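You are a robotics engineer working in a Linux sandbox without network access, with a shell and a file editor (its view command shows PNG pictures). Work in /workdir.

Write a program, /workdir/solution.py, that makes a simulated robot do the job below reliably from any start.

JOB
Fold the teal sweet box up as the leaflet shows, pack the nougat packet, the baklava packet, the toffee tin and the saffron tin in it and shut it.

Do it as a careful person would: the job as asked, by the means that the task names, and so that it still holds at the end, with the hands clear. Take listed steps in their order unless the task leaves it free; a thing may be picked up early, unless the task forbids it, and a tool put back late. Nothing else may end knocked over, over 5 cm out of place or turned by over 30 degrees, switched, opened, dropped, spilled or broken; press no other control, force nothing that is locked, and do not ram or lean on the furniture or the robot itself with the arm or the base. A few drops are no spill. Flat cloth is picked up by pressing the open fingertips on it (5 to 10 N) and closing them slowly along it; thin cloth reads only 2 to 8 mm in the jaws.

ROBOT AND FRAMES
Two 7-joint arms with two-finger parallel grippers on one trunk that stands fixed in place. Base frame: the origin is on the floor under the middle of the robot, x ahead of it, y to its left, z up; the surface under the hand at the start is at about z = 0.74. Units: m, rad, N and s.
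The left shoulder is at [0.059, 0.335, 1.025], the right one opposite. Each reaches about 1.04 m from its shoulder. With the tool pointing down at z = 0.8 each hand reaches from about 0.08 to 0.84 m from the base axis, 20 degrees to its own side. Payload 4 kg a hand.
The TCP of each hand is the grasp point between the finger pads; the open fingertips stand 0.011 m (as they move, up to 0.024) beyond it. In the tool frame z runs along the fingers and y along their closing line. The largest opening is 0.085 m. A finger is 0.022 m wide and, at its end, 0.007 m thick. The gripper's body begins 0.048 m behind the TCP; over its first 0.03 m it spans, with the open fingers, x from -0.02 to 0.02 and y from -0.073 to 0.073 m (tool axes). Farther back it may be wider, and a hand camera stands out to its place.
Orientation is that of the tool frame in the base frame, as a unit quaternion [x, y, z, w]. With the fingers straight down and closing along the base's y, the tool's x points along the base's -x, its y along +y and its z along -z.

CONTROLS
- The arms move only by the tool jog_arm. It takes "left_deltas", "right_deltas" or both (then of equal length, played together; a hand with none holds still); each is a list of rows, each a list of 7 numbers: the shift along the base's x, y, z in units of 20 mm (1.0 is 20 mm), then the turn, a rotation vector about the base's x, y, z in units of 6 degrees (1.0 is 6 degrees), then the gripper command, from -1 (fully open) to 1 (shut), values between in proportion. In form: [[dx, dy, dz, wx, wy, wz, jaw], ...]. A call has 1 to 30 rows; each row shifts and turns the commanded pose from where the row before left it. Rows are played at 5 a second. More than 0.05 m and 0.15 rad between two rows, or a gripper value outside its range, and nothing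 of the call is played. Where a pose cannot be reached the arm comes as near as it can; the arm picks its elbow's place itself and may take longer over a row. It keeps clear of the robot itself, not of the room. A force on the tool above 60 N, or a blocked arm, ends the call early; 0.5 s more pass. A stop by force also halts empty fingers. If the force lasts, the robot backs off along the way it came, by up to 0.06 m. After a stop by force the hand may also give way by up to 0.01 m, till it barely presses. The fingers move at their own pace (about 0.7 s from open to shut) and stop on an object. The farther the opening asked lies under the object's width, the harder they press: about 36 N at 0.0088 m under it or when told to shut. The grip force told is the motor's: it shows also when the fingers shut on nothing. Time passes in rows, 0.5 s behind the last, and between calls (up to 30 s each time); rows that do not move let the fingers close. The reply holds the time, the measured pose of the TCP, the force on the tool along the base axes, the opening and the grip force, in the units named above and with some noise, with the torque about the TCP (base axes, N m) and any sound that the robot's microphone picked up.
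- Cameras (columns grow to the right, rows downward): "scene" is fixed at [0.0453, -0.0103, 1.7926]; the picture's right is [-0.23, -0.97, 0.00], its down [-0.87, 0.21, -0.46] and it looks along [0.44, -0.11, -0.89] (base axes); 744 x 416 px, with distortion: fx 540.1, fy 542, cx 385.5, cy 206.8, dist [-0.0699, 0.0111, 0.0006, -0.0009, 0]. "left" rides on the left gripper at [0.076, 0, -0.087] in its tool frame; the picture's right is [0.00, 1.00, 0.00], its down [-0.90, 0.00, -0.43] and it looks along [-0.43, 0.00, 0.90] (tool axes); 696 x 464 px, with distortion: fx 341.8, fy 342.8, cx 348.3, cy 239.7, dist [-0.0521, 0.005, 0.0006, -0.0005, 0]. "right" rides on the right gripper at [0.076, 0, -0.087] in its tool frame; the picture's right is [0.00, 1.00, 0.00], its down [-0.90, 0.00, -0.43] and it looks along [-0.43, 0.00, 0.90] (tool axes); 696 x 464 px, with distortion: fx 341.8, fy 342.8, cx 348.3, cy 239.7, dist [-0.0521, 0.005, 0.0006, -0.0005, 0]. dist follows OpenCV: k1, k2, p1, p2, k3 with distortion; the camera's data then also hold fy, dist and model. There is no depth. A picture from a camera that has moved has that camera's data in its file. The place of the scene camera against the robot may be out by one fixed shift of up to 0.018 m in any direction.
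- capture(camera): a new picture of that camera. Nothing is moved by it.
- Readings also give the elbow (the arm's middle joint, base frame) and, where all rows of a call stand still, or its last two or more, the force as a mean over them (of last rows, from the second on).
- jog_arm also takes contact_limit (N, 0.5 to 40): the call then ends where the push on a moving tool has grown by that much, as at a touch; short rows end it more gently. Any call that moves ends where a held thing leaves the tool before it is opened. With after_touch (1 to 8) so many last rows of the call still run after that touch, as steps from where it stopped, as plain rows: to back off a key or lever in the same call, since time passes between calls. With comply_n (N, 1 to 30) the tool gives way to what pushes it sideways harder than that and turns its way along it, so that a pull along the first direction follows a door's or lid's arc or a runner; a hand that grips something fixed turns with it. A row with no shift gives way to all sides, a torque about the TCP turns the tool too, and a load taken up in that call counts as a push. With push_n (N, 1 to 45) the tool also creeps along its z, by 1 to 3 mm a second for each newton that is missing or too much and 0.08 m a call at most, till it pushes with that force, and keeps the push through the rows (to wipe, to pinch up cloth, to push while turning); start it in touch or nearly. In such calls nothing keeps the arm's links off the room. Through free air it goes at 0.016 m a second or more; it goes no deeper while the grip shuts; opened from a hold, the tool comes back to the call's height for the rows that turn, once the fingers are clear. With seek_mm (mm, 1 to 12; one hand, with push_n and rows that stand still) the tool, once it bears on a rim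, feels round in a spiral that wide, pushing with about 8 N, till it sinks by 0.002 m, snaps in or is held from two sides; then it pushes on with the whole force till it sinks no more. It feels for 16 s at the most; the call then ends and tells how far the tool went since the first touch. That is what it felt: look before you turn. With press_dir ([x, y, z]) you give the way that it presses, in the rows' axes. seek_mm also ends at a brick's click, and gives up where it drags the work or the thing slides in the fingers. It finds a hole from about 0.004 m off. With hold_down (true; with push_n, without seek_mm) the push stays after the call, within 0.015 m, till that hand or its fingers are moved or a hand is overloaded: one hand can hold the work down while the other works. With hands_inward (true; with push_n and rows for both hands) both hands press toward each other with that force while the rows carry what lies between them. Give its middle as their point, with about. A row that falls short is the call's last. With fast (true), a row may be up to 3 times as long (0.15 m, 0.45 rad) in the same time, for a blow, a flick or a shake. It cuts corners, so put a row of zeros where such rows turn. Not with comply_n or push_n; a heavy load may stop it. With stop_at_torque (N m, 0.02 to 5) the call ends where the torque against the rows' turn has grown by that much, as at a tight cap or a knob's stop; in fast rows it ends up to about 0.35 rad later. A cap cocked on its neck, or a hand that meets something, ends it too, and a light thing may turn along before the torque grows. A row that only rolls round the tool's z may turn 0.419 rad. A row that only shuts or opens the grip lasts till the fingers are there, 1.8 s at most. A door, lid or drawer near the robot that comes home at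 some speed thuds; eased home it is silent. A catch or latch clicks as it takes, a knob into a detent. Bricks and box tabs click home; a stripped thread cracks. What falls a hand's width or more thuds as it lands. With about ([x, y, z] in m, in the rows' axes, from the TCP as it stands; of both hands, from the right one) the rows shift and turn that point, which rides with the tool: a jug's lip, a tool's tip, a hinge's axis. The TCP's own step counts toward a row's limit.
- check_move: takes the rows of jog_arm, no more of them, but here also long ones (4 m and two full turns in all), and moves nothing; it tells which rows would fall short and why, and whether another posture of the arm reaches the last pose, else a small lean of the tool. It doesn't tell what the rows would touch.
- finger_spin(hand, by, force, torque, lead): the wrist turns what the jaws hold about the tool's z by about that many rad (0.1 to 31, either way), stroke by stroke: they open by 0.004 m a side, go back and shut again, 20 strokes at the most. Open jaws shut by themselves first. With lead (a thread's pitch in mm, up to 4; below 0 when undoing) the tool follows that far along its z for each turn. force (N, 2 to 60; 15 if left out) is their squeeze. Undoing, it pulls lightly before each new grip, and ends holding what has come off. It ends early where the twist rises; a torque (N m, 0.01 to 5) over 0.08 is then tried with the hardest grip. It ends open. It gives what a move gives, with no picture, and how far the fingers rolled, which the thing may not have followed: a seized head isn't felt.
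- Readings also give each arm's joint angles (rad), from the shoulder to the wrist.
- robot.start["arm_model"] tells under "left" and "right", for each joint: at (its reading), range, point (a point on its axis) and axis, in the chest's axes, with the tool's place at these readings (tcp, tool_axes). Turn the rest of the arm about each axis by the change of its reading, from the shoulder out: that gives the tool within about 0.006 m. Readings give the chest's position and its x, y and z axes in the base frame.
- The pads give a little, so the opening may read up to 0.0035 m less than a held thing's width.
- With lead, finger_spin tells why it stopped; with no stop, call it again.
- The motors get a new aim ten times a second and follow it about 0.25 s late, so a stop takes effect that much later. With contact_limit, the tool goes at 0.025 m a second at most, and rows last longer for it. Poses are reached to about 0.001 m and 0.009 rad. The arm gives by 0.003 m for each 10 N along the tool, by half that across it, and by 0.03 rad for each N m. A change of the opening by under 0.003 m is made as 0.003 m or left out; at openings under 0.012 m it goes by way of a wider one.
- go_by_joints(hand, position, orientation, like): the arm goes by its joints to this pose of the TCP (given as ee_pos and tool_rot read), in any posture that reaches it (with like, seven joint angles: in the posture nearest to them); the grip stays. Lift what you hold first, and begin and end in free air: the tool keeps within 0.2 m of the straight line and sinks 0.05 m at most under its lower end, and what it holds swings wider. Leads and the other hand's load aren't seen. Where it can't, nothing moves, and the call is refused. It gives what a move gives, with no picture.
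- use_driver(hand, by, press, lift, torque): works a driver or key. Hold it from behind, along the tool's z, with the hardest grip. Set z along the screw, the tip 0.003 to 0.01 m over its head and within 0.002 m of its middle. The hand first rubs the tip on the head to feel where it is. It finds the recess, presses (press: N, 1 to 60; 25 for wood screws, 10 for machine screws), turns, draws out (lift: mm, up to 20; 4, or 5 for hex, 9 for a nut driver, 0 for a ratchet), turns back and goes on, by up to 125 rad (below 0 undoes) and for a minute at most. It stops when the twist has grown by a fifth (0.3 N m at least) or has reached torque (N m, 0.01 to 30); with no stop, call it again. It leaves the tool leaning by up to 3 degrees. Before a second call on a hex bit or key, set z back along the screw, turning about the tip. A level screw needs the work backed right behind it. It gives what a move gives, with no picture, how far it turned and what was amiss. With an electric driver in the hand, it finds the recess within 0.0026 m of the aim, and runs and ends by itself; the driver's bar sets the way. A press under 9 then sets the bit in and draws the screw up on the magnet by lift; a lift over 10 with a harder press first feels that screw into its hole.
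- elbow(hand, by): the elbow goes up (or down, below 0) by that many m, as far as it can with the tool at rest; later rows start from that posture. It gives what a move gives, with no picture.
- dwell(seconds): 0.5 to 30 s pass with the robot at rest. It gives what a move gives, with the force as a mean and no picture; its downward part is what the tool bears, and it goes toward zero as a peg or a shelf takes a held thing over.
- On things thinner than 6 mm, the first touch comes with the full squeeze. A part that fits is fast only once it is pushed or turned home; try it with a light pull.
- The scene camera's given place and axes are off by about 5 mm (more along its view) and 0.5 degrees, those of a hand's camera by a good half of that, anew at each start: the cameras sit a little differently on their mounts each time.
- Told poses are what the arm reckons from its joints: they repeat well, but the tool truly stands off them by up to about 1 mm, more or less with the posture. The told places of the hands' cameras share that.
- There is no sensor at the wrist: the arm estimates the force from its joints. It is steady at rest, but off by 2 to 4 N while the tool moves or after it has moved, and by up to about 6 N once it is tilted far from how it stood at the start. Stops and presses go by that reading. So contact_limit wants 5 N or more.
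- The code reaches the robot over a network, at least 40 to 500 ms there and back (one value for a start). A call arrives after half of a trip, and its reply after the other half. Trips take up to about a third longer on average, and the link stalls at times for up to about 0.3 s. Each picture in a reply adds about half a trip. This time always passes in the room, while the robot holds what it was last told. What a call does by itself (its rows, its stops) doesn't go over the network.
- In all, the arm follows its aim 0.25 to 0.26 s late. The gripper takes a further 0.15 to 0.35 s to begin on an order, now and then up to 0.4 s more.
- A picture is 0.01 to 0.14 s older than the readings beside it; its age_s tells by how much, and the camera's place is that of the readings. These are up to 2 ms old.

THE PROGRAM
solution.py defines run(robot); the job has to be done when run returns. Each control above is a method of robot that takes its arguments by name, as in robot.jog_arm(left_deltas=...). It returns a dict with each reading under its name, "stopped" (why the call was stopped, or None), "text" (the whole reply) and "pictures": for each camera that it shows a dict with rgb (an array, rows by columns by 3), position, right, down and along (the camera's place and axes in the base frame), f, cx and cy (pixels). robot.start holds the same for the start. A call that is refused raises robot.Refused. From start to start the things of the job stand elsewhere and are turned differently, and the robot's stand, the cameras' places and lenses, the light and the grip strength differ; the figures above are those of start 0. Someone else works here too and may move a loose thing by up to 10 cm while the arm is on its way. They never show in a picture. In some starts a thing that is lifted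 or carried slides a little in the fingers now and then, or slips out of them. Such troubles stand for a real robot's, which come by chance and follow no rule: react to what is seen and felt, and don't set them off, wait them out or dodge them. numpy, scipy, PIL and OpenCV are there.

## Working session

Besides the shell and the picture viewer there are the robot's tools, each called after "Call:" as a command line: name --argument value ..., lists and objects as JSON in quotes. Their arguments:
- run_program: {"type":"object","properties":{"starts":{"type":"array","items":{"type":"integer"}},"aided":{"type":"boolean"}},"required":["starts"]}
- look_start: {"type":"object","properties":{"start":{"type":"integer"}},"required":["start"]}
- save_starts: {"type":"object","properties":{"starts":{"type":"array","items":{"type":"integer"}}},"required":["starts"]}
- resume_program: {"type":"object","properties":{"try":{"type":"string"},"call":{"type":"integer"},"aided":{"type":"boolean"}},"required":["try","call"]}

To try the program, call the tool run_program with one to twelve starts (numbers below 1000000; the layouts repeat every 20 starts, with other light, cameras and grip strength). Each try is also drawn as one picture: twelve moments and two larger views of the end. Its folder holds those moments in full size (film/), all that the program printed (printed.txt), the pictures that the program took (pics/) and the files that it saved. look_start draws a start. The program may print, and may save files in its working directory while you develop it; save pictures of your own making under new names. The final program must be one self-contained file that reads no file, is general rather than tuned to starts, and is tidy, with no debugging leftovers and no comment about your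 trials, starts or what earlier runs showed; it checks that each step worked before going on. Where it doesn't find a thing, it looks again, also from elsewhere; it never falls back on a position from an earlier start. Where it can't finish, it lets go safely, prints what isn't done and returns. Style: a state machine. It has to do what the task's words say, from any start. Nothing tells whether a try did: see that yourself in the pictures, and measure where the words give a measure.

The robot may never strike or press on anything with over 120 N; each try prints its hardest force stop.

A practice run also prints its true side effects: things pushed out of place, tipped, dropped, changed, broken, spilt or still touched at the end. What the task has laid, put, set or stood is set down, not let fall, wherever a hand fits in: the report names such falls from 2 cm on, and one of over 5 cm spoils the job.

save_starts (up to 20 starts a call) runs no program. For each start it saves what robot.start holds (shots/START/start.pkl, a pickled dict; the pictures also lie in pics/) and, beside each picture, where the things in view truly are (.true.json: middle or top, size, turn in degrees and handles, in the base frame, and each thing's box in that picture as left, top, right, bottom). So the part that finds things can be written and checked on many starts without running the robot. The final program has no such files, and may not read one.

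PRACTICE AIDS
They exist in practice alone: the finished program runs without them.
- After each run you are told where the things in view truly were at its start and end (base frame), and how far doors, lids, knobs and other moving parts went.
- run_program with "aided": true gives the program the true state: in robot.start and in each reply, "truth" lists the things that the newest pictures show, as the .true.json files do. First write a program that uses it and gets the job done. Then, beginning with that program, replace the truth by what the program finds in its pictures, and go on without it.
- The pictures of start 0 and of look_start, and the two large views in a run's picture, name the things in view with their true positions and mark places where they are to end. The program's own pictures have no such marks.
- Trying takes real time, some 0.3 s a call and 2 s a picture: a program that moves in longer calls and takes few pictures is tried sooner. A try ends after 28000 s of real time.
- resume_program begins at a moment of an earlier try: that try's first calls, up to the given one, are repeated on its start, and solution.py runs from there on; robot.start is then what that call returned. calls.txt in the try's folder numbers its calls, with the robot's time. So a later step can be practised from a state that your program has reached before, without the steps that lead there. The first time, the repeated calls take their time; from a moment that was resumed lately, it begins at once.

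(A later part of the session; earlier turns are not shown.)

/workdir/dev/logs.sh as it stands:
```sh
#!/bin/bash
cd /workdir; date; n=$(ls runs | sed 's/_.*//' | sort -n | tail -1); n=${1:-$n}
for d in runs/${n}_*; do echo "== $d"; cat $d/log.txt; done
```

Call:
run_program --starts '[0,9,8,2]' --aided true

```text
start 0: the program ran to its end; ended at 41 s after 27 calls; force stops 0; side effects: sweet box is still touched; picture: runs/020_start0/film.png
truly, at the start (base frame, m): teal sweet box middle [0.493, -0.027, 0.745], turned 178.0 degrees; nougat packet middle [0.588, 0.276, 0.754], turned -2.0 degrees; teal sweet box inside top [0.493, -0.029, 0.747], turned 178.0 degrees; baklava packet middle [0.361, -0.489, 0.753], turned -121.0 degrees; toffee tin middle [0.412, 0.365, 0.749], turned 15.0 degrees; saffron tin middle [0.612, -0.437, 0.753], turned -107.0 degrees; teal sweet box inner wall middle [0.498, 0.143, 0.745], turned to 0.0 degrees (shut 90.0, open 0.0); teal sweet box wall top middle [0.497, 0.116, 0.745], turned to -0.0 degrees (shut 90.0, open 0.0); teal sweet box front wall middle [0.496, 0.089, 0.745], turned to -0.0 degrees (shut 90.0, open 0.0); teal sweet box left front ear middle [0.617, 0.086, 0.745], turned to -0.0 degrees (shut 90.0, open 0.0); teal sweet box right front ear middle [0.376, 0.094, 0.745], turned to -0.0 degrees (shut 90.0, open 0.0); teal sweet box lid middle [0.486, -0.253, 0.745], turned to 0.0 degrees (shut 90.0, open 0.0); teal sweet box back wall middle [0.489, -0.143, 0.745], turned to -0.0 degrees (shut 90.0, open 0.0); teal sweet box left lid wing middle [0.596, -0.26, 0.745], turned to 0.0 degrees (shut 90.0, open 0.0); teal sweet box right lid wing middle [0.375, -0.253, 0.745], turned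 to 0.0 degrees (shut 90.0, open 0.0); teal sweet box lid flap middle [0.482, -0.359, 0.745], turned to 0.0 degrees (shut 90.0, open 0.0)
truly, at the end (base frame, m): teal sweet box middle [0.493, -0.027, 0.745], turned 178.0 degrees; nougat packet middle [0.588, 0.276, 0.754], turned -2.0 degrees; teal sweet box inside top [0.493, -0.029, 0.747], turned 178.0 degrees; toffee tin middle [0.412, 0.365, 0.749], turned 15.0 degrees; grey work mat middle [0.491, -0.087, 0.742], turned -92.0 degrees; teal sweet box left side middle [0.614, -0.031, 0.745], turned to 0.0 degrees (shut 90.0, open 0.0); teal sweet box back wall middle [0.49, -0.143, 0.745], turned to 0.0 degrees (shut 90.0, open 0.0); teal sweet box inner wall middle [0.499, 0.143, 0.745], turned to 0.1 degrees (shut 90.0, open 0.0); teal sweet box left back ear middle [0.61, -0.147, 0.745], turned to 0.0 degrees (shut 90.0, open 0.0); teal sweet box wall top middle [0.498, 0.116, 0.746], turned to -0.1 degrees (shut 90.0, open 0.0); teal sweet box front wall middle [0.497, 0.088, 0.745], turned to 0.0 degrees (shut 90.0, open 0.0); teal sweet box right side middle [0.373, -0.023, 0.75], turned to 9.8 degrees (shut 90.0, open 0.0); teal sweet box left front ear middle [0.618, 0.086, 0.745], turned to 0.0 degrees (shut 90.0, open 0.0); teal sweet box right back ear middle [0.37, -0.139, 0.75], turned to 0.0 degrees (shut 90.0, open 0.0); teal sweet box right front ear middle [0.377, 0.094, 0.75], turned to -0.0 degrees (shut 90.0, open 0.0); teal sweet box lid middle [0.486, -0.254, 0.745], turned to -0.0 degrees (shut 90.0, open 0.0)
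truly, parts that move: teal sweet box inner wall turns from 90 (shut) to 0 (open) degrees: 0 at the start, 0 to 7.6 on the way, 0.1 at the end; teal sweet box wall top turns from 90 (shut) to 0 (open) degrees: -0 at the start, -0.1 to 8.5 on the way, -0.1 at the end; teal sweet box front wall turns from 90 (shut) to 0 (open) degrees: -0 at the start, -0 to 11.9 on the way, 0 at the end; teal sweet box left front ear turns from 90 (shut) to 0 (open) degrees: -0 at the start, -0 to -0 on the way, 0 at the end; teal sweet box right front ear turns from 90 (shut) to 0 (open) degrees: -0 at the start, -0 to -0 on the way, -0 at the end; teal sweet box lid turns from 90 (shut) to 0 (open) degrees: 0 at the start, 0 to 0 on the way, -0 at the end; teal sweet box back wall turns from 90 (shut) to 0 (open) degrees: -0 at the start, -0 to -0 on the way, 0 at the end; teal sweet box left lid wing turns from 90 (shut) to 0 (open) degrees: 0 at the start, 0 to 0 on the way, 0 at the end

start 9: the program ran to its end; ended at 46 s after 25 calls; force stops 0; side effects: sweet box is still touched; picture: runs/020_start9/film.png
truly, at the start (base frame, m): teal sweet box middle [0.493, 0.194, 0.745], turned -177.0 degrees; nougat packet middle [0.433, 0.478, 0.754], turned -38.0 degrees; teal sweet box inside top [0.494, 0.192, 0.747], turned -177.0 degrees; baklava packet middle [0.39, -0.247, 0.754], turned -143.0 degrees; toffee tin middle [0.608, 0.481, 0.753], turned 85.0 degrees; saffron tin middle [0.585, -0.336, 0.749], turned -106.0 degrees; teal sweet box right lid wing middle [0.394, -0.041, 0.745], turned to 0.0 degrees (shut 90.0, open 0.0); teal sweet box right back ear middle [0.379, 0.073, 0.745], turned to 0.0 degrees (shut 90.0, open 0.0); teal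 sweet box lid middle [0.504, -0.032, 0.745], turned to 0.0 degrees (shut 90.0, open 0.0); teal sweet box inner wall middle [0.485, 0.363, 0.745], turned to 0.0 degrees (shut 90.0, open 0.0); teal sweet box wall top middle [0.487, 0.337, 0.745], turned to -0.0 degrees (shut 90.0, open 0.0); teal sweet box back wall middle [0.499, 0.078, 0.745], turned to -0.0 degrees (shut 90.0, open 0.0); teal sweet box front wall middle [0.488, 0.309, 0.745], turned to -0.0 degrees (shut 90.0, open 0.0); teal sweet box lid flap middle [0.509, -0.138, 0.745], turned to 0.0 degrees (shut 90.0, open 0.0); teal sweet box right front ear middle [0.367, 0.305, 0.745], turned to -0.0 degrees (shut 90.0, open 0.0); grey work mat middle [0.496, 0.134, 0.742], turned -87.0 degrees
truly, at the end (base frame, m): teal sweet box middle [0.495, 0.194, 0.745], turned -178.0 degrees; nougat packet middle [0.433, 0.478, 0.754], turned -38.0 degrees; teal sweet box inside top [0.495, 0.192, 0.747], turned -178.0 degrees; toffee tin middle [0.608, 0.481, 0.753], turned 85.0 degrees; grey work mat middle [0.496, 0.134, 0.742], turned -87.0 degrees; teal sweet box left side middle [0.615, 0.198, 0.745], turned to 0.0 degrees (shut 90.0, open 0.0); teal sweet box back wall middle [0.499, 0.078, 0.745], turned to 0.0 degrees (shut 90.0, open 0.0); teal sweet box inner wall middle [0.488, 0.364, 0.746], turned to 0.0 degrees (shut 90.0, open 0.0); teal sweet box left back ear middle [0.619, 0.083, 0.745], turned to 0.0 degrees (shut 90.0, open 0.0); teal sweet box wall top middle [0.489, 0.337, 0.746], turned to -0.1 degrees (shut 90.0, open 0.0); teal sweet box front wall middle [0.49, 0.31, 0.746], turned to 0.1 degrees (shut 90.0, open 0.0); teal sweet box right side middle [0.374, 0.189, 0.747], turned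 to 4.2 degrees (shut 90.0, open 0.0); teal sweet box left front ear middle [0.611, 0.316, 0.746], turned to 0.0 degrees (shut 90.0, open 0.0); teal sweet box right back ear middle [0.379, 0.074, 0.747], turned to 0.0 degrees (shut 90.0, open 0.0); teal sweet box right front ear middle [0.37, 0.307, 0.747], turned to 0.0 degrees (shut 90.0, open 0.0); teal sweet box lid middle [0.503, -0.032, 0.745], turned to -0.0 degrees (shut 90.0, open 0.0)
truly, parts that move: teal sweet box right lid wing turns from 90 (shut) to 0 (open) degrees: 0 at the start, 0 to 0 on the way, 0 at the end; teal sweet box right back ear turns from 90 (shut) to 0 (open) degrees: 0 at the start, 0 to 0 on the way, 0 at the end; teal sweet box lid turns from 90 (shut) to 0 (open) degrees: 0 at the start, 0 to 0 on the way, -0 at the end; teal sweet box inner wall turns from 90 (shut) to 0 (open) degrees: 0 at the start, 0 to 9.4 on the way, 0 at the end; teal sweet box wall top turns from 90 (shut) to 0 (open) degrees: -0 at the start, -0.1 to 10.5 on the way, -0.1 at the end; teal sweet box back wall turns from 90 (shut) to 0 (open) degrees: -0 at the start, -0 to -0 on the way, 0 at the end; teal sweet box front wall turns from 90 (shut) to 0 (open) degrees: -0 at the start, -0 to 13.8 on the way, 0.1 at the end; teal sweet box lid flap turns from 90 (shut) to 0 (open) degrees: 0 at the start, 0 to 0 on the way, 0 at the end

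start 8: the program ran to its end; ended at 42 s after 28 calls; force stops 0; side effects: sweet box is still touched; picture: runs/020_start8/film.png
truly, at the start (base frame, m): teal sweet box middle [0.565, -0.034, 0.745], turned -180.0 degrees; nougat packet middle [0.458, 0.372, 0.75], turned -128.0 degrees; teal sweet box inside top [0.565, -0.035, 0.747], turned -180.0 degrees; baklava packet middle [0.681, -0.492, 0.753], turned -10.0 degrees; toffee tin middle [0.676, 0.264, 0.753], turned -12.0 degrees; saffron tin middle [0.577, -0.496, 0.752], turned 167.0 degrees; teal sweet box lid middle [0.566, -0.26, 0.745], turned to 0.0 degrees (shut 90.0, open 0.0); teal sweet box right lid wing middle [0.455, -0.264, 0.745], turned to 0.0 degrees (shut 90.0, open 0.0); teal sweet box lid flap middle [0.566, -0.366, 0.745], turned to 0.0 degrees (shut 90.0, open 0.0); teal sweet box back wall middle [0.565, -0.15, 0.745], turned to -0.0 degrees (shut 90.0, open 0.0); teal sweet box right back ear middle [0.445, -0.149, 0.745], turned to 0.0 degrees (shut 90.0, open 0.0); teal sweet box left lid wing middle [0.676, -0.263, 0.745], turned to 0.0 degrees (shut 90.0, open 0.0); teal sweet box right front ear middle [0.444, 0.083, 0.745], turned to -0.0 degrees (shut 90.0, open 0.0); grey work mat middle [0.565, -0.093, 0.742], turned -90.0 degrees; teal sweet box inner wall middle [0.564, 0.136, 0.745], turned to 0.0 degrees (shut 90.0, open 0.0); teal sweet box wall top middle [0.564, 0.109, 0.745], turned to -0.0 degrees (shut 90.0, open 0.0)
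truly, at the end (base frame, m): teal sweet box middle [0.565, -0.034, 0.745], turned -180.0 degrees; nougat packet middle [0.458, 0.372, 0.75], turned -128.0 degrees; teal sweet box inside top [0.565, -0.036, 0.747], turned -180.0 degrees; baklava packet middle [0.681, -0.492, 0.753], turned -10.0 degrees; toffee tin middle [0.676, 0.264, 0.753], turned -12.0 degrees; saffron tin middle [0.577, -0.497, 0.752], turned 167.0 degrees; grey work mat middle [0.565, -0.094, 0.742], turned -90.0 degrees; teal sweet box left side middle [0.686, -0.034, 0.745], turned to 0.0 degrees (shut 90.0, open 0.0); teal sweet box back wall middle [0.565, -0.15, 0.745], turned to 0.0 degrees (shut 90.0, open 0.0); teal sweet box inner wall middle [0.565, 0.136, 0.746], turned to -0.2 degrees (shut 90.0, open 0.0); teal sweet box left back ear middle [0.686, -0.149, 0.745], turned to 0.0 degrees (shut 90.0, open 0.0); teal sweet box wall top middle [0.565, 0.109, 0.746], turned to -0.3 degrees (shut 90.0, open 0.0); teal sweet box front wall middle [0.565, 0.082, 0.746], turned to 0.3 degrees (shut 90.0, open 0.0); teal sweet box right side middle [0.445, -0.034, 0.75], turned to 10.4 degrees (shut 90.0, open 0.0); teal sweet box left front ear middle [0.686, 0.083, 0.746], turned to 0.0 degrees (shut 90.0, open 0.0); teal sweet box right back ear middle [0.445, -0.15, 0.75], turned to 0.0 degrees (shut 90.0, open 0.0)
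truly, parts that move: teal sweet box lid turns from 90 (shut) to 0 (open) degrees: 0 at the start, 0 to 0 on the way, 0 at the end; teal sweet box right lid wing turns from 90 (shut) to 0 (open) degrees: 0 at the start, 0 to 0 on the way, 0 at the end; teal sweet box lid flap turns from 90 (shut) to 0 (open) degrees: 0 at the start, 0 to 0 on the way, 0 at the end; teal sweet box back wall turns from 90 (shut) to 0 (open) degrees: -0 at the start, -0 to -0 on the way, 0 at the end; teal sweet box right back ear turns from 90 (shut) to 0 (open) degrees: 0 at the start, 0 to 0 on the way, 0 at the end; teal sweet box left lid wing turns from 90 (shut) to 0 (open) degrees: 0 at the start, 0 to 0 on the way, 0 at the end; teal sweet box right front ear turns from 90 (shut) to 0 (open) degrees: -0 at the start, -0 to -0 on the way, 0 at the end; teal sweet box inner wall turns from 90 (shut) to 0 (open) degrees: 0 at the start, -0.2 to 9.8 on the way, -0.2 at the end

start 2: the program ran to its end; ended at 49 s after 28 calls; force stops 0; side effects: sweet box is still touched; picture: runs/020_start2/film.png
truly, at the start (base frame, m): teal sweet box middle [0.506, 0.046, 0.745], turned -179.0 degrees; nougat packet middle [0.618, 0.392, 0.752], turned 2.0 degrees; teal sweet box inside top [0.506, 0.045, 0.747], turned -179.0 degrees; baklava packet middle [0.38, -0.351, 0.754], turned 83.0 degrees; toffee tin middle [0.375, 0.328, 0.753], turned -130.0 degrees; saffron tin middle [0.642, -0.374, 0.753], turned 72.0 degrees; teal sweet box wall top middle [0.503, 0.19, 0.745], turned to -0.0 degrees (shut 90.0, open 0.0); teal sweet box inner wall middle [0.503, 0.217, 0.745], turned to 0.0 degrees (shut 90.0, open 0.0); teal sweet box front wall middle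 [0.504, 0.162, 0.745], turned to -0.0 degrees (shut 90.0, open 0.0); teal sweet box lid middle [0.511, -0.18, 0.745], turned to 0.0 degrees (shut 90.0, open 0.0); teal sweet box left front ear middle [0.624, 0.166, 0.745], turned to -0.0 degrees (shut 90.0, open 0.0); teal sweet box right front ear middle [0.383, 0.161, 0.745], turned to -0.0 degrees (shut 90.0, open 0.0); teal sweet box lid flap middle [0.513, -0.286, 0.745], turned to 0.0 degrees (shut 90.0, open 0.0); teal sweet box right lid wing middle [0.4, -0.185, 0.745], turned to 0.0 degrees (shut 90.0, open 0.0); teal sweet box left lid wing middle [0.621, -0.181, 0.745], turned to 0.0 degrees (shut 90.0, open 0.0); teal sweet box back wall middle [0.508, -0.069, 0.745], turned to -0.0 degrees (shut 90.0, open 0.0)
truly, at the end (base frame, m): teal sweet box middle [0.506, 0.046, 0.745], turned -179.0 degrees; nougat packet middle [0.618, 0.392, 0.752], turned 2.0 degrees; teal sweet box inside top [0.506, 0.045, 0.747], turned -179.0 degrees; baklava packet middle [0.38, -0.351, 0.754], turned 83.0 degrees; toffee tin middle [0.375, 0.328, 0.753], turned -130.0 degrees; grey work mat middle [0.507, -0.013, 0.742], turned -89.0 degrees; teal sweet box left side middle [0.627, 0.048, 0.745], turned to 0.0 degrees (shut 90.0, open 0.0); teal sweet box back wall middle [0.508, -0.069, 0.745], turned to 0.0 degrees (shut 90.0, open 0.0); teal sweet box inner wall middle [0.504, 0.216, 0.746], turned to -0.2 degrees (shut 90.0, open 0.0); teal sweet box left back ear middle [0.629, -0.067, 0.745], turned to 0.0 degrees (shut 90.0, open 0.0); teal sweet box wall top middle [0.504, 0.189, 0.746], turned to -0.3 degrees (shut 90.0, open 0.0); teal sweet box front wall middle [0.505, 0.162, 0.746], turned to 0.3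 degrees (shut 90.0, open 0.0); teal sweet box right side middle [0.386, 0.044, 0.748], turned to 6.3 degrees (shut 90.0, open 0.0); teal sweet box left front ear middle [0.625, 0.166, 0.745], turned to 0.0 degrees (shut 90.0, open 0.0); teal sweet box right back ear middle [0.388, -0.071, 0.748], turned to 0.0 degrees (shut 90.0, open 0.0); teal sweet box right front ear middle [0.384, 0.162, 0.748], turned to -0.0 degrees (shut 90.0, open 0.0)
truly, parts that move: teal sweet box wall top turns from 90 (shut) to 0 (open) degrees: -0 at the start, -0.3 to 11.2 on the way, -0.3 at the end; teal sweet box inner wall turns from 90 (shut) to 0 (open) degrees: 0 at the start, -0.2 to 10.1 on the way, -0.2 at the end; teal sweet box front wall turns from 90 (shut) to 0 (open) degrees: -0 at the start, -0 to 13.5 on the way, 0.3 at the end; teal sweet box lid turns from 90 (shut) to 0 (open) degrees: 0 at the start, 0 to 0 on the way, 0 at the end; teal sweet box left front ear turns from 90 (shut) to 0 (open) degrees: -0 at the start, -0 to -0 on the way, 0 at the end; teal sweet box right front ear turns from 90 (shut) to 0 (open) degrees: -0 at the start, -0 to -0 on the way, -0 at the end; teal sweet box lid flap turns from 90 (shut) to 0 (open) degrees: 0 at the start, 0 to 0 on the way, 0 at the end; teal sweet box right lid wing turns from 90 (shut) to 0 (open) degrees: 0 at the start, 0 to 0 on the way, 0 at the end
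```

```bash
cd /workdir/dev; ./logs.sh 019; ./logs.sh 020
```

```text
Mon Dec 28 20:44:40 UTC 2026
== runs/019_start2
resumed t120 l 86,93,103 d0,0,0 F0,-1,1 r -60,88,16 d0,0,0 F1,-1,5 g9.2 iw=108 wt=72 fw=90 rs=88 lfe=90 ls=88 
over t121 l 50,88,56 d0,0,0 F0,0,-1  
press 48 t122 l 50,88,54 d0,0,6 F-2,1,9 r -60,88,15 d0,0,0 F1,-1,4 g9.6  
press 43 t124 l 50,87,54 d0,-1,11 F-5,3,17 r -60,88,15 d0,0,0 F1,-1,3 g9.6  
press 38 t125 l 51,87,53 d1,-1,15 F-8,4,26 r -60,88,15 d0,0,0 F1,-1,3 g9.6  
press 32 t126 l 51,87,53 d1,-1,21 F-11,4,36 r -60,88,15 d0,0,0 F2,-1,3 g9.6  
   NOTE heard: click, click
ease t129 l 51,86,52 d1,-2,20 F-9,3,35 r -62,89,13 d-2,1,-3 F-2,0,-1 g13.2 iw=93 wt=86 
again t131 l 51,87,52 d1,-1,20 F-9,4,35 r -61,89,12 d-1,0,-4 F0,-1,-2 g9.6 wt=88 
open t133 l 52,86,52 d2,-2,20 F-9,3,34 r -62,90,12 d-1,2,-3 F-1,1,-3 g26.4  
off t134 l 90,90,110 d0,0,0 F0,1,0 r -61,90,12 d-1,2,-3 F-1,1,-3 g26.4  
end t136 l 90,90,110 d0,0,0 F0,1,0 r -61,89,67 d-1,1,-3 F1,-2,-2 g26.4  
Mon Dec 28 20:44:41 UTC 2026
== runs/020_start0
z0 0.1 0:0.0,z0.0,g13.2,F17.3/4.0 4:2.0,z1.9,g13.0,F16.6/1.2 8:5.6,z4.9,g12.9,F16.1/1.4 11:8.6,z7.2,g12.8,F15.6/0.7 14:10.4,z9.0,g12.7,F15.7/0.3 17:12.3,z10.4,g12.6,F14.5/-0.1 20:15.1,z12.6,g12.8,F15.2/-0.1 23:17.3,z14.5,g12.6,F15.2/0.2 26:19.4,z15.9,g12.7,F16.6/1.3 30:23.4,z19.2,g12.3,F16.5/3.3 35:26.2,z21.4,g13.0,F17.8/3.8 40:30.8,z24.9,g12.7,F16.7/5.3
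 t27 r 41,-13,8 d15,3,22 F10,2,29 rs=31 
after t28 l -165,20,90 d-1,1,0 F0,-1,1 rs=10 
z0 0.1 3:1.8/0.8/0.6,z4.3,g4.5,F5.1/0.8 10:5.4/3.6/3.1,z15.0,g4.5,F4.6/1.0 17:9.1/6.2/5.4,z25.7,g4.6,F4.2/0.6 23:11.9/8.5/7.6,z33.9,g4.5,F4.3/-0.3 28:0.0/-0.1/0.1,z41.3,g0.3,F0.2/1.6
 t39 r 40,-13,7 d7,0,18 F-1,-4,27  
after t41 l 20,214,89 d0,0,-1 F2,0,0  
== runs/020_start2
z0 -9.3 0:0.1,z-2.3,g7.2,F11.5/10.6 4:0.1,z-1.5,g7.9,F11.3/5.4 8:0.2,z-1.0,g8.3,F12.8/-0.6 11:1.9,z0.6,g8.5,F12.6/-0.9 14:3.6,z1.6,g8.6,F12.8/-1.0 17:6.1,z3.9,g8.8,F13.1/-1.7 20:8.4,z5.8,g9.0,F12.6/-2.4 23:10.6,z7.9,g9.2,F12.8/-1.8 26:12.7,z9.2,g9.6,F13.2/-2.0 30:15.5,z11.7,g10.0,F14.3/-2.6 35:20.2,z15.1,g10.1,F15.0/-2.3 40:24.1,z17.9,g10.6,F15.3/0.0
 t32 r 40,-12,7 d13,4,22 F7,5,23 rs=24 
after t33 l -116,19,90 d0,0,0 F-1,0,0 g80.4 rs=6 
z0 -0.9 3:1.8/0.9/0.7,z4.6,g4.5,F6.3/-1.2 10:5.3/3.9/3.5,z15.6,g4.5,F6.4/-1.8 17:8.9/6.7/6.0,z26.2,g4.3,F5.4/-0.4 23:11.6/9.3/8.4,z34.6,g3.9,F6.2/-0.6 28:13.5/11.2/10.1,z41.2,g4.1,F5.5/-0.6 33:0.3/-0.3/-0.2,z47.7,g-0.4,F0.6/-0.6
 t47 r 40,-12,7 d8,1,19 F0,-3,24  
after t49 l 19,209,90 d0,0,0 F0,0,-2  
== runs/020_start8
z0 -0.9 0:0.2,z0.9,g13.3,F19.0/0.2 4:3.1,z3.0,g13.1,F18.0/-0.6 8:5.7,z5.4,g12.8,F17.8/-2.1 11:8.6,z7.7,g12.9,F17.8/-2.7 14:10.8,z9.3,g12.8,F17.2/-2.7 17:12.8,z11.1,g12.7,F16.8/-3.3 20:14.8,z12.6,g12.9,F17.0/-3.5 23:17.1,z14.7,g12.5,F17.7/-3.5 26:20.1,z17.0,g12.5,F18.1/-2.5 30:22.5,z19.0,g12.9,F18.5/-1.3 35:28.1,z23.0,g12.2,F16.7/0.7 40:31.7,z25.6,g12.2,F16.7/2.7
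 t26 r 40,-13,6 d15,3,23 F11,4,25 rs=32 
after t27 l -165,21,91 d0,1,1 F0,0,0 rs=10 
z0 -0.9 3:1.7/1.0/0.8,z4.6,g4.7,F6.7/-2.1 10:5.0/4.0/3.6,z15.1,g4.5,F7.1/-1.5 17:8.5/6.9/6.2,z25.7,g4.3,F5.9/-1.8 23:11.6/9.2/8.3,z34.3,g4.4,F6.4/-0.8 28:13.9/10.9/9.8,z40.8,g4.3,F4.9/-1.5 33:0.3/-0.3/-0.2,z48.4,g0.4,F-1.7/-1.1
 t40 r 39,-12,6 d8,0,19 F-1,-2,25  
after t42 l 19,210,90 d0,1,0 F2,1,0  
== runs/020_start9
z0 -0.7 0:0.4,z0.7,g12.7,F17.5/0.0 4:3.0,z3.0,g12.4,F17.3/-0.8 8:7.3,z6.6,g12.1,F16.5/-1.4 11:9.5,z8.3,g12.2,F16.4/-2.0 14:12.1,z10.3,g11.6,F15.8/-1.7 17:14.4,z12.3,g11.5,F15.7/-1.4 20:16.9,z14.4,g11.3,F16.1/-0.6 23:19.6,z16.6,g11.0,F14.7/-0.6 26:4.2,z20.8,g-0.9,F-1.2/-0.4
 t27 r 40,-13,7 d15,6,26 F10,3,25 rs=4 box2,0,-1,0
after t29 l -168,19,90 d1,1,0 F1,0,-2  box2,0,-1,0
z0 -1.1 3:1.6/0.7/0.5,z3.9,g4.4,F6.1/-0.4 10:4.9/3.7/3.3,z14.5,g4.6,F5.6/-0.2 17:8.5/6.5/5.7,z25.2,g4.8,F5.8/-1.0 23:11.5/8.6/7.7,z33.8,g4.6,F6.2/-0.6 28:13.8/10.5/9.4,z40.3,g4.6,F6.5/-0.4 33:0.1/-0.1/0.0,z47.4,g0.6,F0.2/-0.8
 t44 r 39,-12,7 d7,3,22 F-1,-4,26  
after t46 l 20,210,91 d1,1,1 F1,0,-1  
```

```bash
cd /workdir/dev; ls -la . ../runs | head -80
```

```text
.:
total 76
drwxr-xr-x 3 agent agent 4096 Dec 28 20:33 .
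drwxr-xr-x 8 agent agent 4096 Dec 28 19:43 ..
-rw-r--r-- 1 agent agent  691 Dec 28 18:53 e12.py
-rw-r--r-- 1 agent agent 1833 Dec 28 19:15 e13.py
-rw-r--r-- 1 agent agent 1358 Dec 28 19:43 e14.py
-rw-r--r-- 1 agent agent 1371 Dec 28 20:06 e15.py
-rw-r--r-- 1 agent agent 2445 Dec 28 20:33 e16.py
-rw-r--r-- 1 agent agent 2362 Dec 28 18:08 fake.py
-rw-r--r-- 1 agent agent 8283 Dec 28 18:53 lib.py
-rwxr-xr-x 1 agent agent  152 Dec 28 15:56 logs.sh
-rwxr-xr-x 1 agent agent   68 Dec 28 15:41 mk.sh
drwxr-xr-x 2 agent agent 4096 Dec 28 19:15 old
-rw-r--r-- 1 agent agent 7704 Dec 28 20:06 st.py
-rw-r--r-- 1 agent agent  699 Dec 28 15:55 t1.py
-rw-r--r-- 1 agent agent  840 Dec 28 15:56 vis.py

../runs:
total 240
drwxr-xr-x 60 agent agent 4096 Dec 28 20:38 .
drwxr-xr-x  8 agent agent 4096 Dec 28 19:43 ..
drwxr-xr-x  4 agent agent 4096 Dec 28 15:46 002_start0
drwxr-xr-x  4 agent agent 4096 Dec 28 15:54 003_start0
drwxr-xr-x  4 agent agent 4096 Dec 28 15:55 003_start15
drwxr-xr-x  4 agent agent 4096 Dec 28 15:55 003_start2
drwxr-xr-x  4 agent agent 4096 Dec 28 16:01 004_start0
drwxr-xr-x  4 agent agent 4096 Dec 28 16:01 004_start15
drwxr-xr-x  4 agent agent 4096 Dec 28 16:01 004_start17
drwxr-xr-x  4 agent agent 4096 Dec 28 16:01 004_start2
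drwxr-xr-x  4 agent agent 4096 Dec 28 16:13 005_start0
drwxr-xr-x  4 agent agent 4096 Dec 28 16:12 005_start15
drwxr-xr-x  4 agent agent 4096 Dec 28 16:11 005_start17
drwxr-xr-x  4 agent agent 4096 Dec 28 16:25 006_start0
drwxr-xr-x  4 agent agent 4096 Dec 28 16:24 006_start7
drwxr-xr-x  4 agent agent 4096 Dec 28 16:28 007_start0
drwxr-xr-x  4 agent agent 4096 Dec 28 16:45 008_start0
drwxr-xr-x  4 agent agent 4096 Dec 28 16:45 008_start7
drwxr-xr-x  4 agent agent 4096 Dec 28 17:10 009_start0
drwxr-xr-x  4 agent agent 4096 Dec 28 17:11 009_start2
drwxr-xr-x  4 agent agent 4096 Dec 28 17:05 009_start3
drwxr-xr-x  4 agent agent 4096 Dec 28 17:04 009_start5
drwxr-xr-x  4 agent agent 4096 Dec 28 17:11 009_start7
drwxr-xr-x  4 agent agent 4096 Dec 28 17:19 010_start0
drwxr-xr-x  4 agent agent 4096 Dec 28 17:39 010_start2
drwxr-xr-x  4 agent agent 4096 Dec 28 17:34 010_start7
drwxr-xr-x  4 agent agent 4096 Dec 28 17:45 011_start0
drwxr-xr-x  4 agent agent 4096 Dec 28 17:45 011_start4
drwxr-xr-x  4 agent agent 4096 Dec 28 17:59 011_start7
drwxr-xr-x  4 agent agent 4096 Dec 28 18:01 011_start9
drwxr-xr-x  4 agent agent 4096 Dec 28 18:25 012_start0
drwxr-xr-x  4 agent agent 4096 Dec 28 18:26 012_start4
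drwxr-xr-x  4 agent agent 4096 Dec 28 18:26 012_start5
drwxr-xr-x  4 agent agent 4096 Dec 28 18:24 012_start7
drwxr-xr-x  4 agent agent 4096 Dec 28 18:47 013_start0
drwxr-xr-x  4 agent agent 4096 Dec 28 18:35 013_start13
drwxr-xr-x  4 agent agent 4096 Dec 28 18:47 013_start4
drwxr-xr-x  4 agent agent 4096 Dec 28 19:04 014_start0
drwxr-xr-x  4 agent agent 4096 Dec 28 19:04 014_start4
drwxr-xr-x  4 agent agent 4096 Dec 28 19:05 014_start5
drwxr-xr-x  4 agent agent 4096 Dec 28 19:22 015_start0
drwxr-xr-x  4 agent agent 4096 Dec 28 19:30 015_start2
drwxr-xr-x  4 agent agent 4096 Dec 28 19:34 015_start4
drwxr-xr-x  4 agent agent 4096 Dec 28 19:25 015_start5
drwxr-xr-x  4 agent agent 4096 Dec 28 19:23 015_start8
drwxr-xr-x  4 agent agent 4096 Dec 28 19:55 016_start0
drwxr-xr-x  4 agent agent 4096 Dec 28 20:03 016_start2
drwxr-xr-x  4 agent agent 4096 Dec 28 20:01 016_start4
drwxr-xr-x  4 agent agent 4096 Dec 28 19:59 016_start5
drwxr-xr-x  4 agent agent 4096 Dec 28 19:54 016_start8
drwxr-xr-x  4 agent agent 4096 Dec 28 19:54 016_start9
drwxr-xr-x  4 agent agent 4096 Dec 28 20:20 017_start2
drwxr-xr-x  4 agent agent 4096 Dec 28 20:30 018_start0
drwxr-xr-x  4 agent agent 4096 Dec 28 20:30 018_start5
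drwxr-xr-x  4 agent agent 4096 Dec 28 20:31 018_start9
drwxr-xr-x  4 agent agent 4096 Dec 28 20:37 019_start2
drwxr-xr-x  4 agent agent 4096 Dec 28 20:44 020_start0
drwxr-xr-x  4 agent agent 4096 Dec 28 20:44 020_start2
drwxr-xr-x  4 agent agent 4096 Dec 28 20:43 020_start8
```

```bash
cd /workdir/dev; cat lib.py
```

```text
import time
import numpy as np
import cv2
from scipy.spatial.transform import Rotation as Rot
np.set_printoptions(suppress=True, linewidth=200, formatter={'float_kind': lambda x: f'{x:.4g}'})
_log = None
def print(*a):
    global _log
    if _log is None: _log = open('log.txt', 'w')
    _log.write(' '.join(str(x) for x in a) + '\n'); _log.flush()
L, R = HANDS = ("left", "right")
DOWN = np.diag([-1.0, 1.0, -1.0])
TIP = 24.5
KEEP = np.nan
def sind(a): return np.sin(np.radians(a))
def cosd(a): return np.cos(np.radians(a))
def turn(rotvec): return Rot.from_rotvec(np.radians(rotvec)).as_matrix()
def attitude(pose): return turn([-pose[5], pose[4], 0]) @ turn([0, 0, pose[3]]) @ DOWN
def at(u=KEEP, v=KEEP, w=KEEP, spin=KEEP, lean=(KEEP, KEEP), gap=KEEP):
    return np.array([u, v, w, spin, *lean, gap], float)

class Frame:
    def __init__(self, x, y, yaw, z=744.0):
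        self.o, self.yaw, self.R = np.array([x, y, z], float), yaw, turn([0, 0, yaw])
    def point(self, p): return np.asarray(p, float) @ self.R.T + self.o
    def local(self, p): return (np.asarray(p, float) - self.o) @ self.R
    def to_base(self, q): return np.array([*self.point(q[:3]), q[3] + self.yaw, *(self.R[:2, :2] @ q[4:6]), q[6]])
    def from_base(self, q): return np.array([*self.local(q[:3]), q[3] - self.yaw, *(q[4:6] @ self.R[:2, :2]), q[6]])

class Short(Exception): pass
class Arms:
    def __init__(self, robot):
        self.robot, self.last = robot, robot.start
        self.frame = Frame(0, 0, 0)
        self.cmd = {}
        for h in HANDS:
            j7 = robot.start[h + "_joint angles"][6]
            guess = np.degrees(2.5 - j7) * (1 if h == L else -1)
            g = robot.start[h + "_finger_gap"] * 1000
            self.cmd[h] = at(spin=guess, gap=0 if g < 3 else min(g, 85))
            self.sync(h)
        self.truth = {}
        self.note(robot.start)
    def measured(self, h):
        M = Rot.from_quat(self.last[h + "_tool_rot"]).as_matrix()
        up = -M[:, 2]
        side = np.hypot(up[0], up[1])
        lean = up[:2] / max(side, 1e-9) * np.degrees(np.arctan2(side, up[2]))
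        S = turn([-lean[1], lean[0], 0]).T @ M @ DOWN
        spin = np.degrees(np.arctan2(S[1, 0], S[0, 0]))
        spin += 360 * np.round((self.cmd[h][3] - spin) / 360)
        return np.array([*(np.array(self.last[h + "_ee_pos"]) * 1000 + TIP * M[:, 2]), spin, *lean, self.last[h + "_finger_gap"] * 1000])
    def sync(self, h): self.cmd[h] = np.append(self.measured(h)[:6], self.cmd[h][6])
    def pose(self, h): return self.frame.from_base(self.measured(h))
    def aim(self, h): return self.frame.from_base(self.cmd[h])
    def force(self, h): return np.array(self.last[h + "_ft_force"]) @ self.frame.R
    def note(self, r):
        self.live = {t["name"] for t in r.get("truth", []) or []}
        for t in r.get("truth", []) or []:
            self.truth[t["name"]] = t
    def take(self, r):
        self.last = r; self.note(r)
        with open("joints.txt", "a") as f:
            f.write(repr([r["clock"]] + [[r[h + "_joint angles"], r[h + "_elbow"], [round(float(x), 1) for x in self.pose(h)]] for h in HANDS] + [{k: v.get("now", v.get("centre")) for k, v in self.truth.items() if k in self.live}]) + "\n")
        return r
    @staticmethod
    def row(a, b):
        Ma, Mb = attitude(a), attitude(b)
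        shift = b[:3] - TIP * Mb[:, 2] - a[:3] + TIP * Ma[:, 2]
        return [float(x) for x in (*(shift / 20), *(np.degrees(Rot.from_matrix(Mb @ Ma.T).as_rotvec()) / 6), np.clip(1 - b[6] / 42.5, -1, 1))]
    def move(self, left=(), right=(), step=44, swing=8, jaw=99, check=False, **kw):
        if kw.get('fast'): swing *= 2.8
        ways = {h: list(w) for h, w in zip(HANDS, (left, right)) if len(w)}
        poses = {h: [self.aim(h)] for h in ways}
        for i in range(max(map(len, ways.values()))):
            goals = {h: np.where(np.isnan(w[i]), poses[h][-1], w[i]) if i < len(w) else poses[h][-1] for h, w in ways.items()}
            n = 1
            for h, goal in goals.items():
                d = goal - poses[h][-1]
                tilt = np.hypot(d[4], d[5])
                angle = np.hypot(d[3], tilt) + abs(d[3]) * 0.0 + min(abs(d[3]), tilt) * 0.4
                n = max(n, int(np.ceil(max((np.linalg.norm(d[:3]) + 0.43 * tilt) / step, angle / swing, abs(d[6]) / jaw) - 1e-6)))
            for h, goal in goals.items():
                poses[h] += list(np.linspace(poses[h][-1], goal, n + 1)[1:])
        poses = {h: [self.frame.to_base(q) for q in qs] for h, qs in poses.items()}
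        for i in range(0, len(next(iter(poses.values()))) - 1, 30):
            rows = {h + "_deltas": [self.row(a, b) for a, b in zip(qs[i:i + 30], qs[i + 1:i + 31])] for h, qs in poses.items()}
            if check:
                print("CHECK", self.robot.check_move(**rows)["text"]); return
            r = self.take(self.robot.jog_arm(**rows, **kw))
            for h, qs in poses.items(): self.cmd[h] = qs[i:i + 31][-1]
            extra = [e for e in r["text"].split("\n") if e and not e.startswith(("clock", "left_", "right_", "chest", "stop", "left joints", "right joints", "hardest", "elbow"))]
            if extra: print("   NOTE", " / ".join(extra)[:400])
            short = "out of reach" in r["text"]
            if r["stopped"] or short:
                for h in HANDS if r['stopped'] else ways: self.sync(h)
                if short: self.show("SHORT"); print(*[self.last[h + "_joint angles"] for h in HANDS]); raise Short()
                break
        return r
    def go(self, h, *way, **kw): return self.move(**{h: way}, **kw)
    def give(self, h): return self.pose(h)[:3] - self.aim(h)[:3]
    def cap(self, c):
        r = self.robot.capture(camera=c); self.note(r)
        return r["pictures"][c]
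    def angles(self):
        short = lambda k: "".join(w[0] for w in k.replace("teal sweet box ", "").split())
        now = {short(k): round(v["now"]) for k, v in self.truth.items() if "now" in v}
        old, self.shown = getattr(self, "shown", {}), now
        return " ".join(f"{k}={v}" for k, v in now.items() if abs(v - old.get(k, 0)) > 1)
    def show(self, tag="", *hands):
        r = self.last
        I = lambda a: ",".join(f"{x:.0f}" for x in np.round(a) + 0.0)
        b = self.truth.get("teal sweet box", {})
        c = [*self.frame.local(np.array(b["centre"]) * 1000)[:2], (b['yaw'] % 360) - 180 - self.frame.yaw, b.get("tilt", 0)] if b else [0]
        print(f"{tag} t{r.get('clock'):.0f}" + (" STOP " + r["stopped"][8:60] if r.get("stopped") else ""), *[f"{h[0]} {I(self.pose(h)[:3])} d{I(self.give(h))} F{I(self.force(h))}" + (f" g{self.pose(h)[6]:.1f}" if self.pose(h)[6] > 0.5 else "") for h in hands or HANDS], self.angles(), "box" + I(c) if np.abs(c).max() > 1.5 else "")

PIV = {"": (0, 0), "inner wall": (0, 170), "wall top": (0, 143.1), "front wall": (0, 115.8), "lid": (0, -226.2), "back wall": (0, -116), "lid flap": (0, -332.1),
       "left lid wing": (110.5, -229.5), "right lid wing": (-110.5, -229.5), "left front ear": (120.5, 117.3), "right front ear": (-120.5, 117.3),
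       "left side": (120.9, 0), "right side": (-120.9, 0), "left back ear": (120.3, -115.5), "right back ear": (-120.3, -115.5)}
def true_frame(A):
    a, b = [], []
    for k, uv in PIV.items():
        t = A.truth.get(("teal sweet box " + k).strip())
        if t and t["name"] in A.live and abs(t["centre"][2] - 0.7455) < 0.0012:
            a.append(uv); b.append(np.array(t["centre"][:2]) * 1000)
    a, b = np.array(a), np.array(b)
    if len(a) < 3:
        t = A.truth["teal sweet box"]; A.frame = Frame(t["centre"][0] * 1000, t["centre"][1] * 1000, (t["yaw"] % 360) - 180); return
    ac, bc = a - a.mean(0), b - b.mean(0)
    th = np.degrees(np.arctan2((ac[:, 0] * bc[:, 1] - ac[:, 1] * bc[:, 0]).sum(), (ac * bc).sum()))
    A.frame = Frame(*(b.mean(0) - turn([0, 0, th])[:2, :2] @ a.mean(0)), th)
LAYOUTS = [(0.493,-0.027),(0.609,-0.049),(0.506,0.046),(0.461,0.033),(0.447,0.043),(0.649,0.129),(0.462,0.139),(0.656,0.044),(0.565,-0.034),(0.493,0.194),(0.586,0.065),(0.561,0.018),(0.604,-0.018),(0.633,0.126),(0.601,0.048),(0.534,0.099),(0.589,0.002),(0.498,-0.003),(0.506,0.13),(0.559,-0.014)]
def layout(A):
    return int(np.argmin(np.linalg.norm(np.array(LAYOUTS) - A.truth["teal sweet box"]["centre"][:2], axis=1)))
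```

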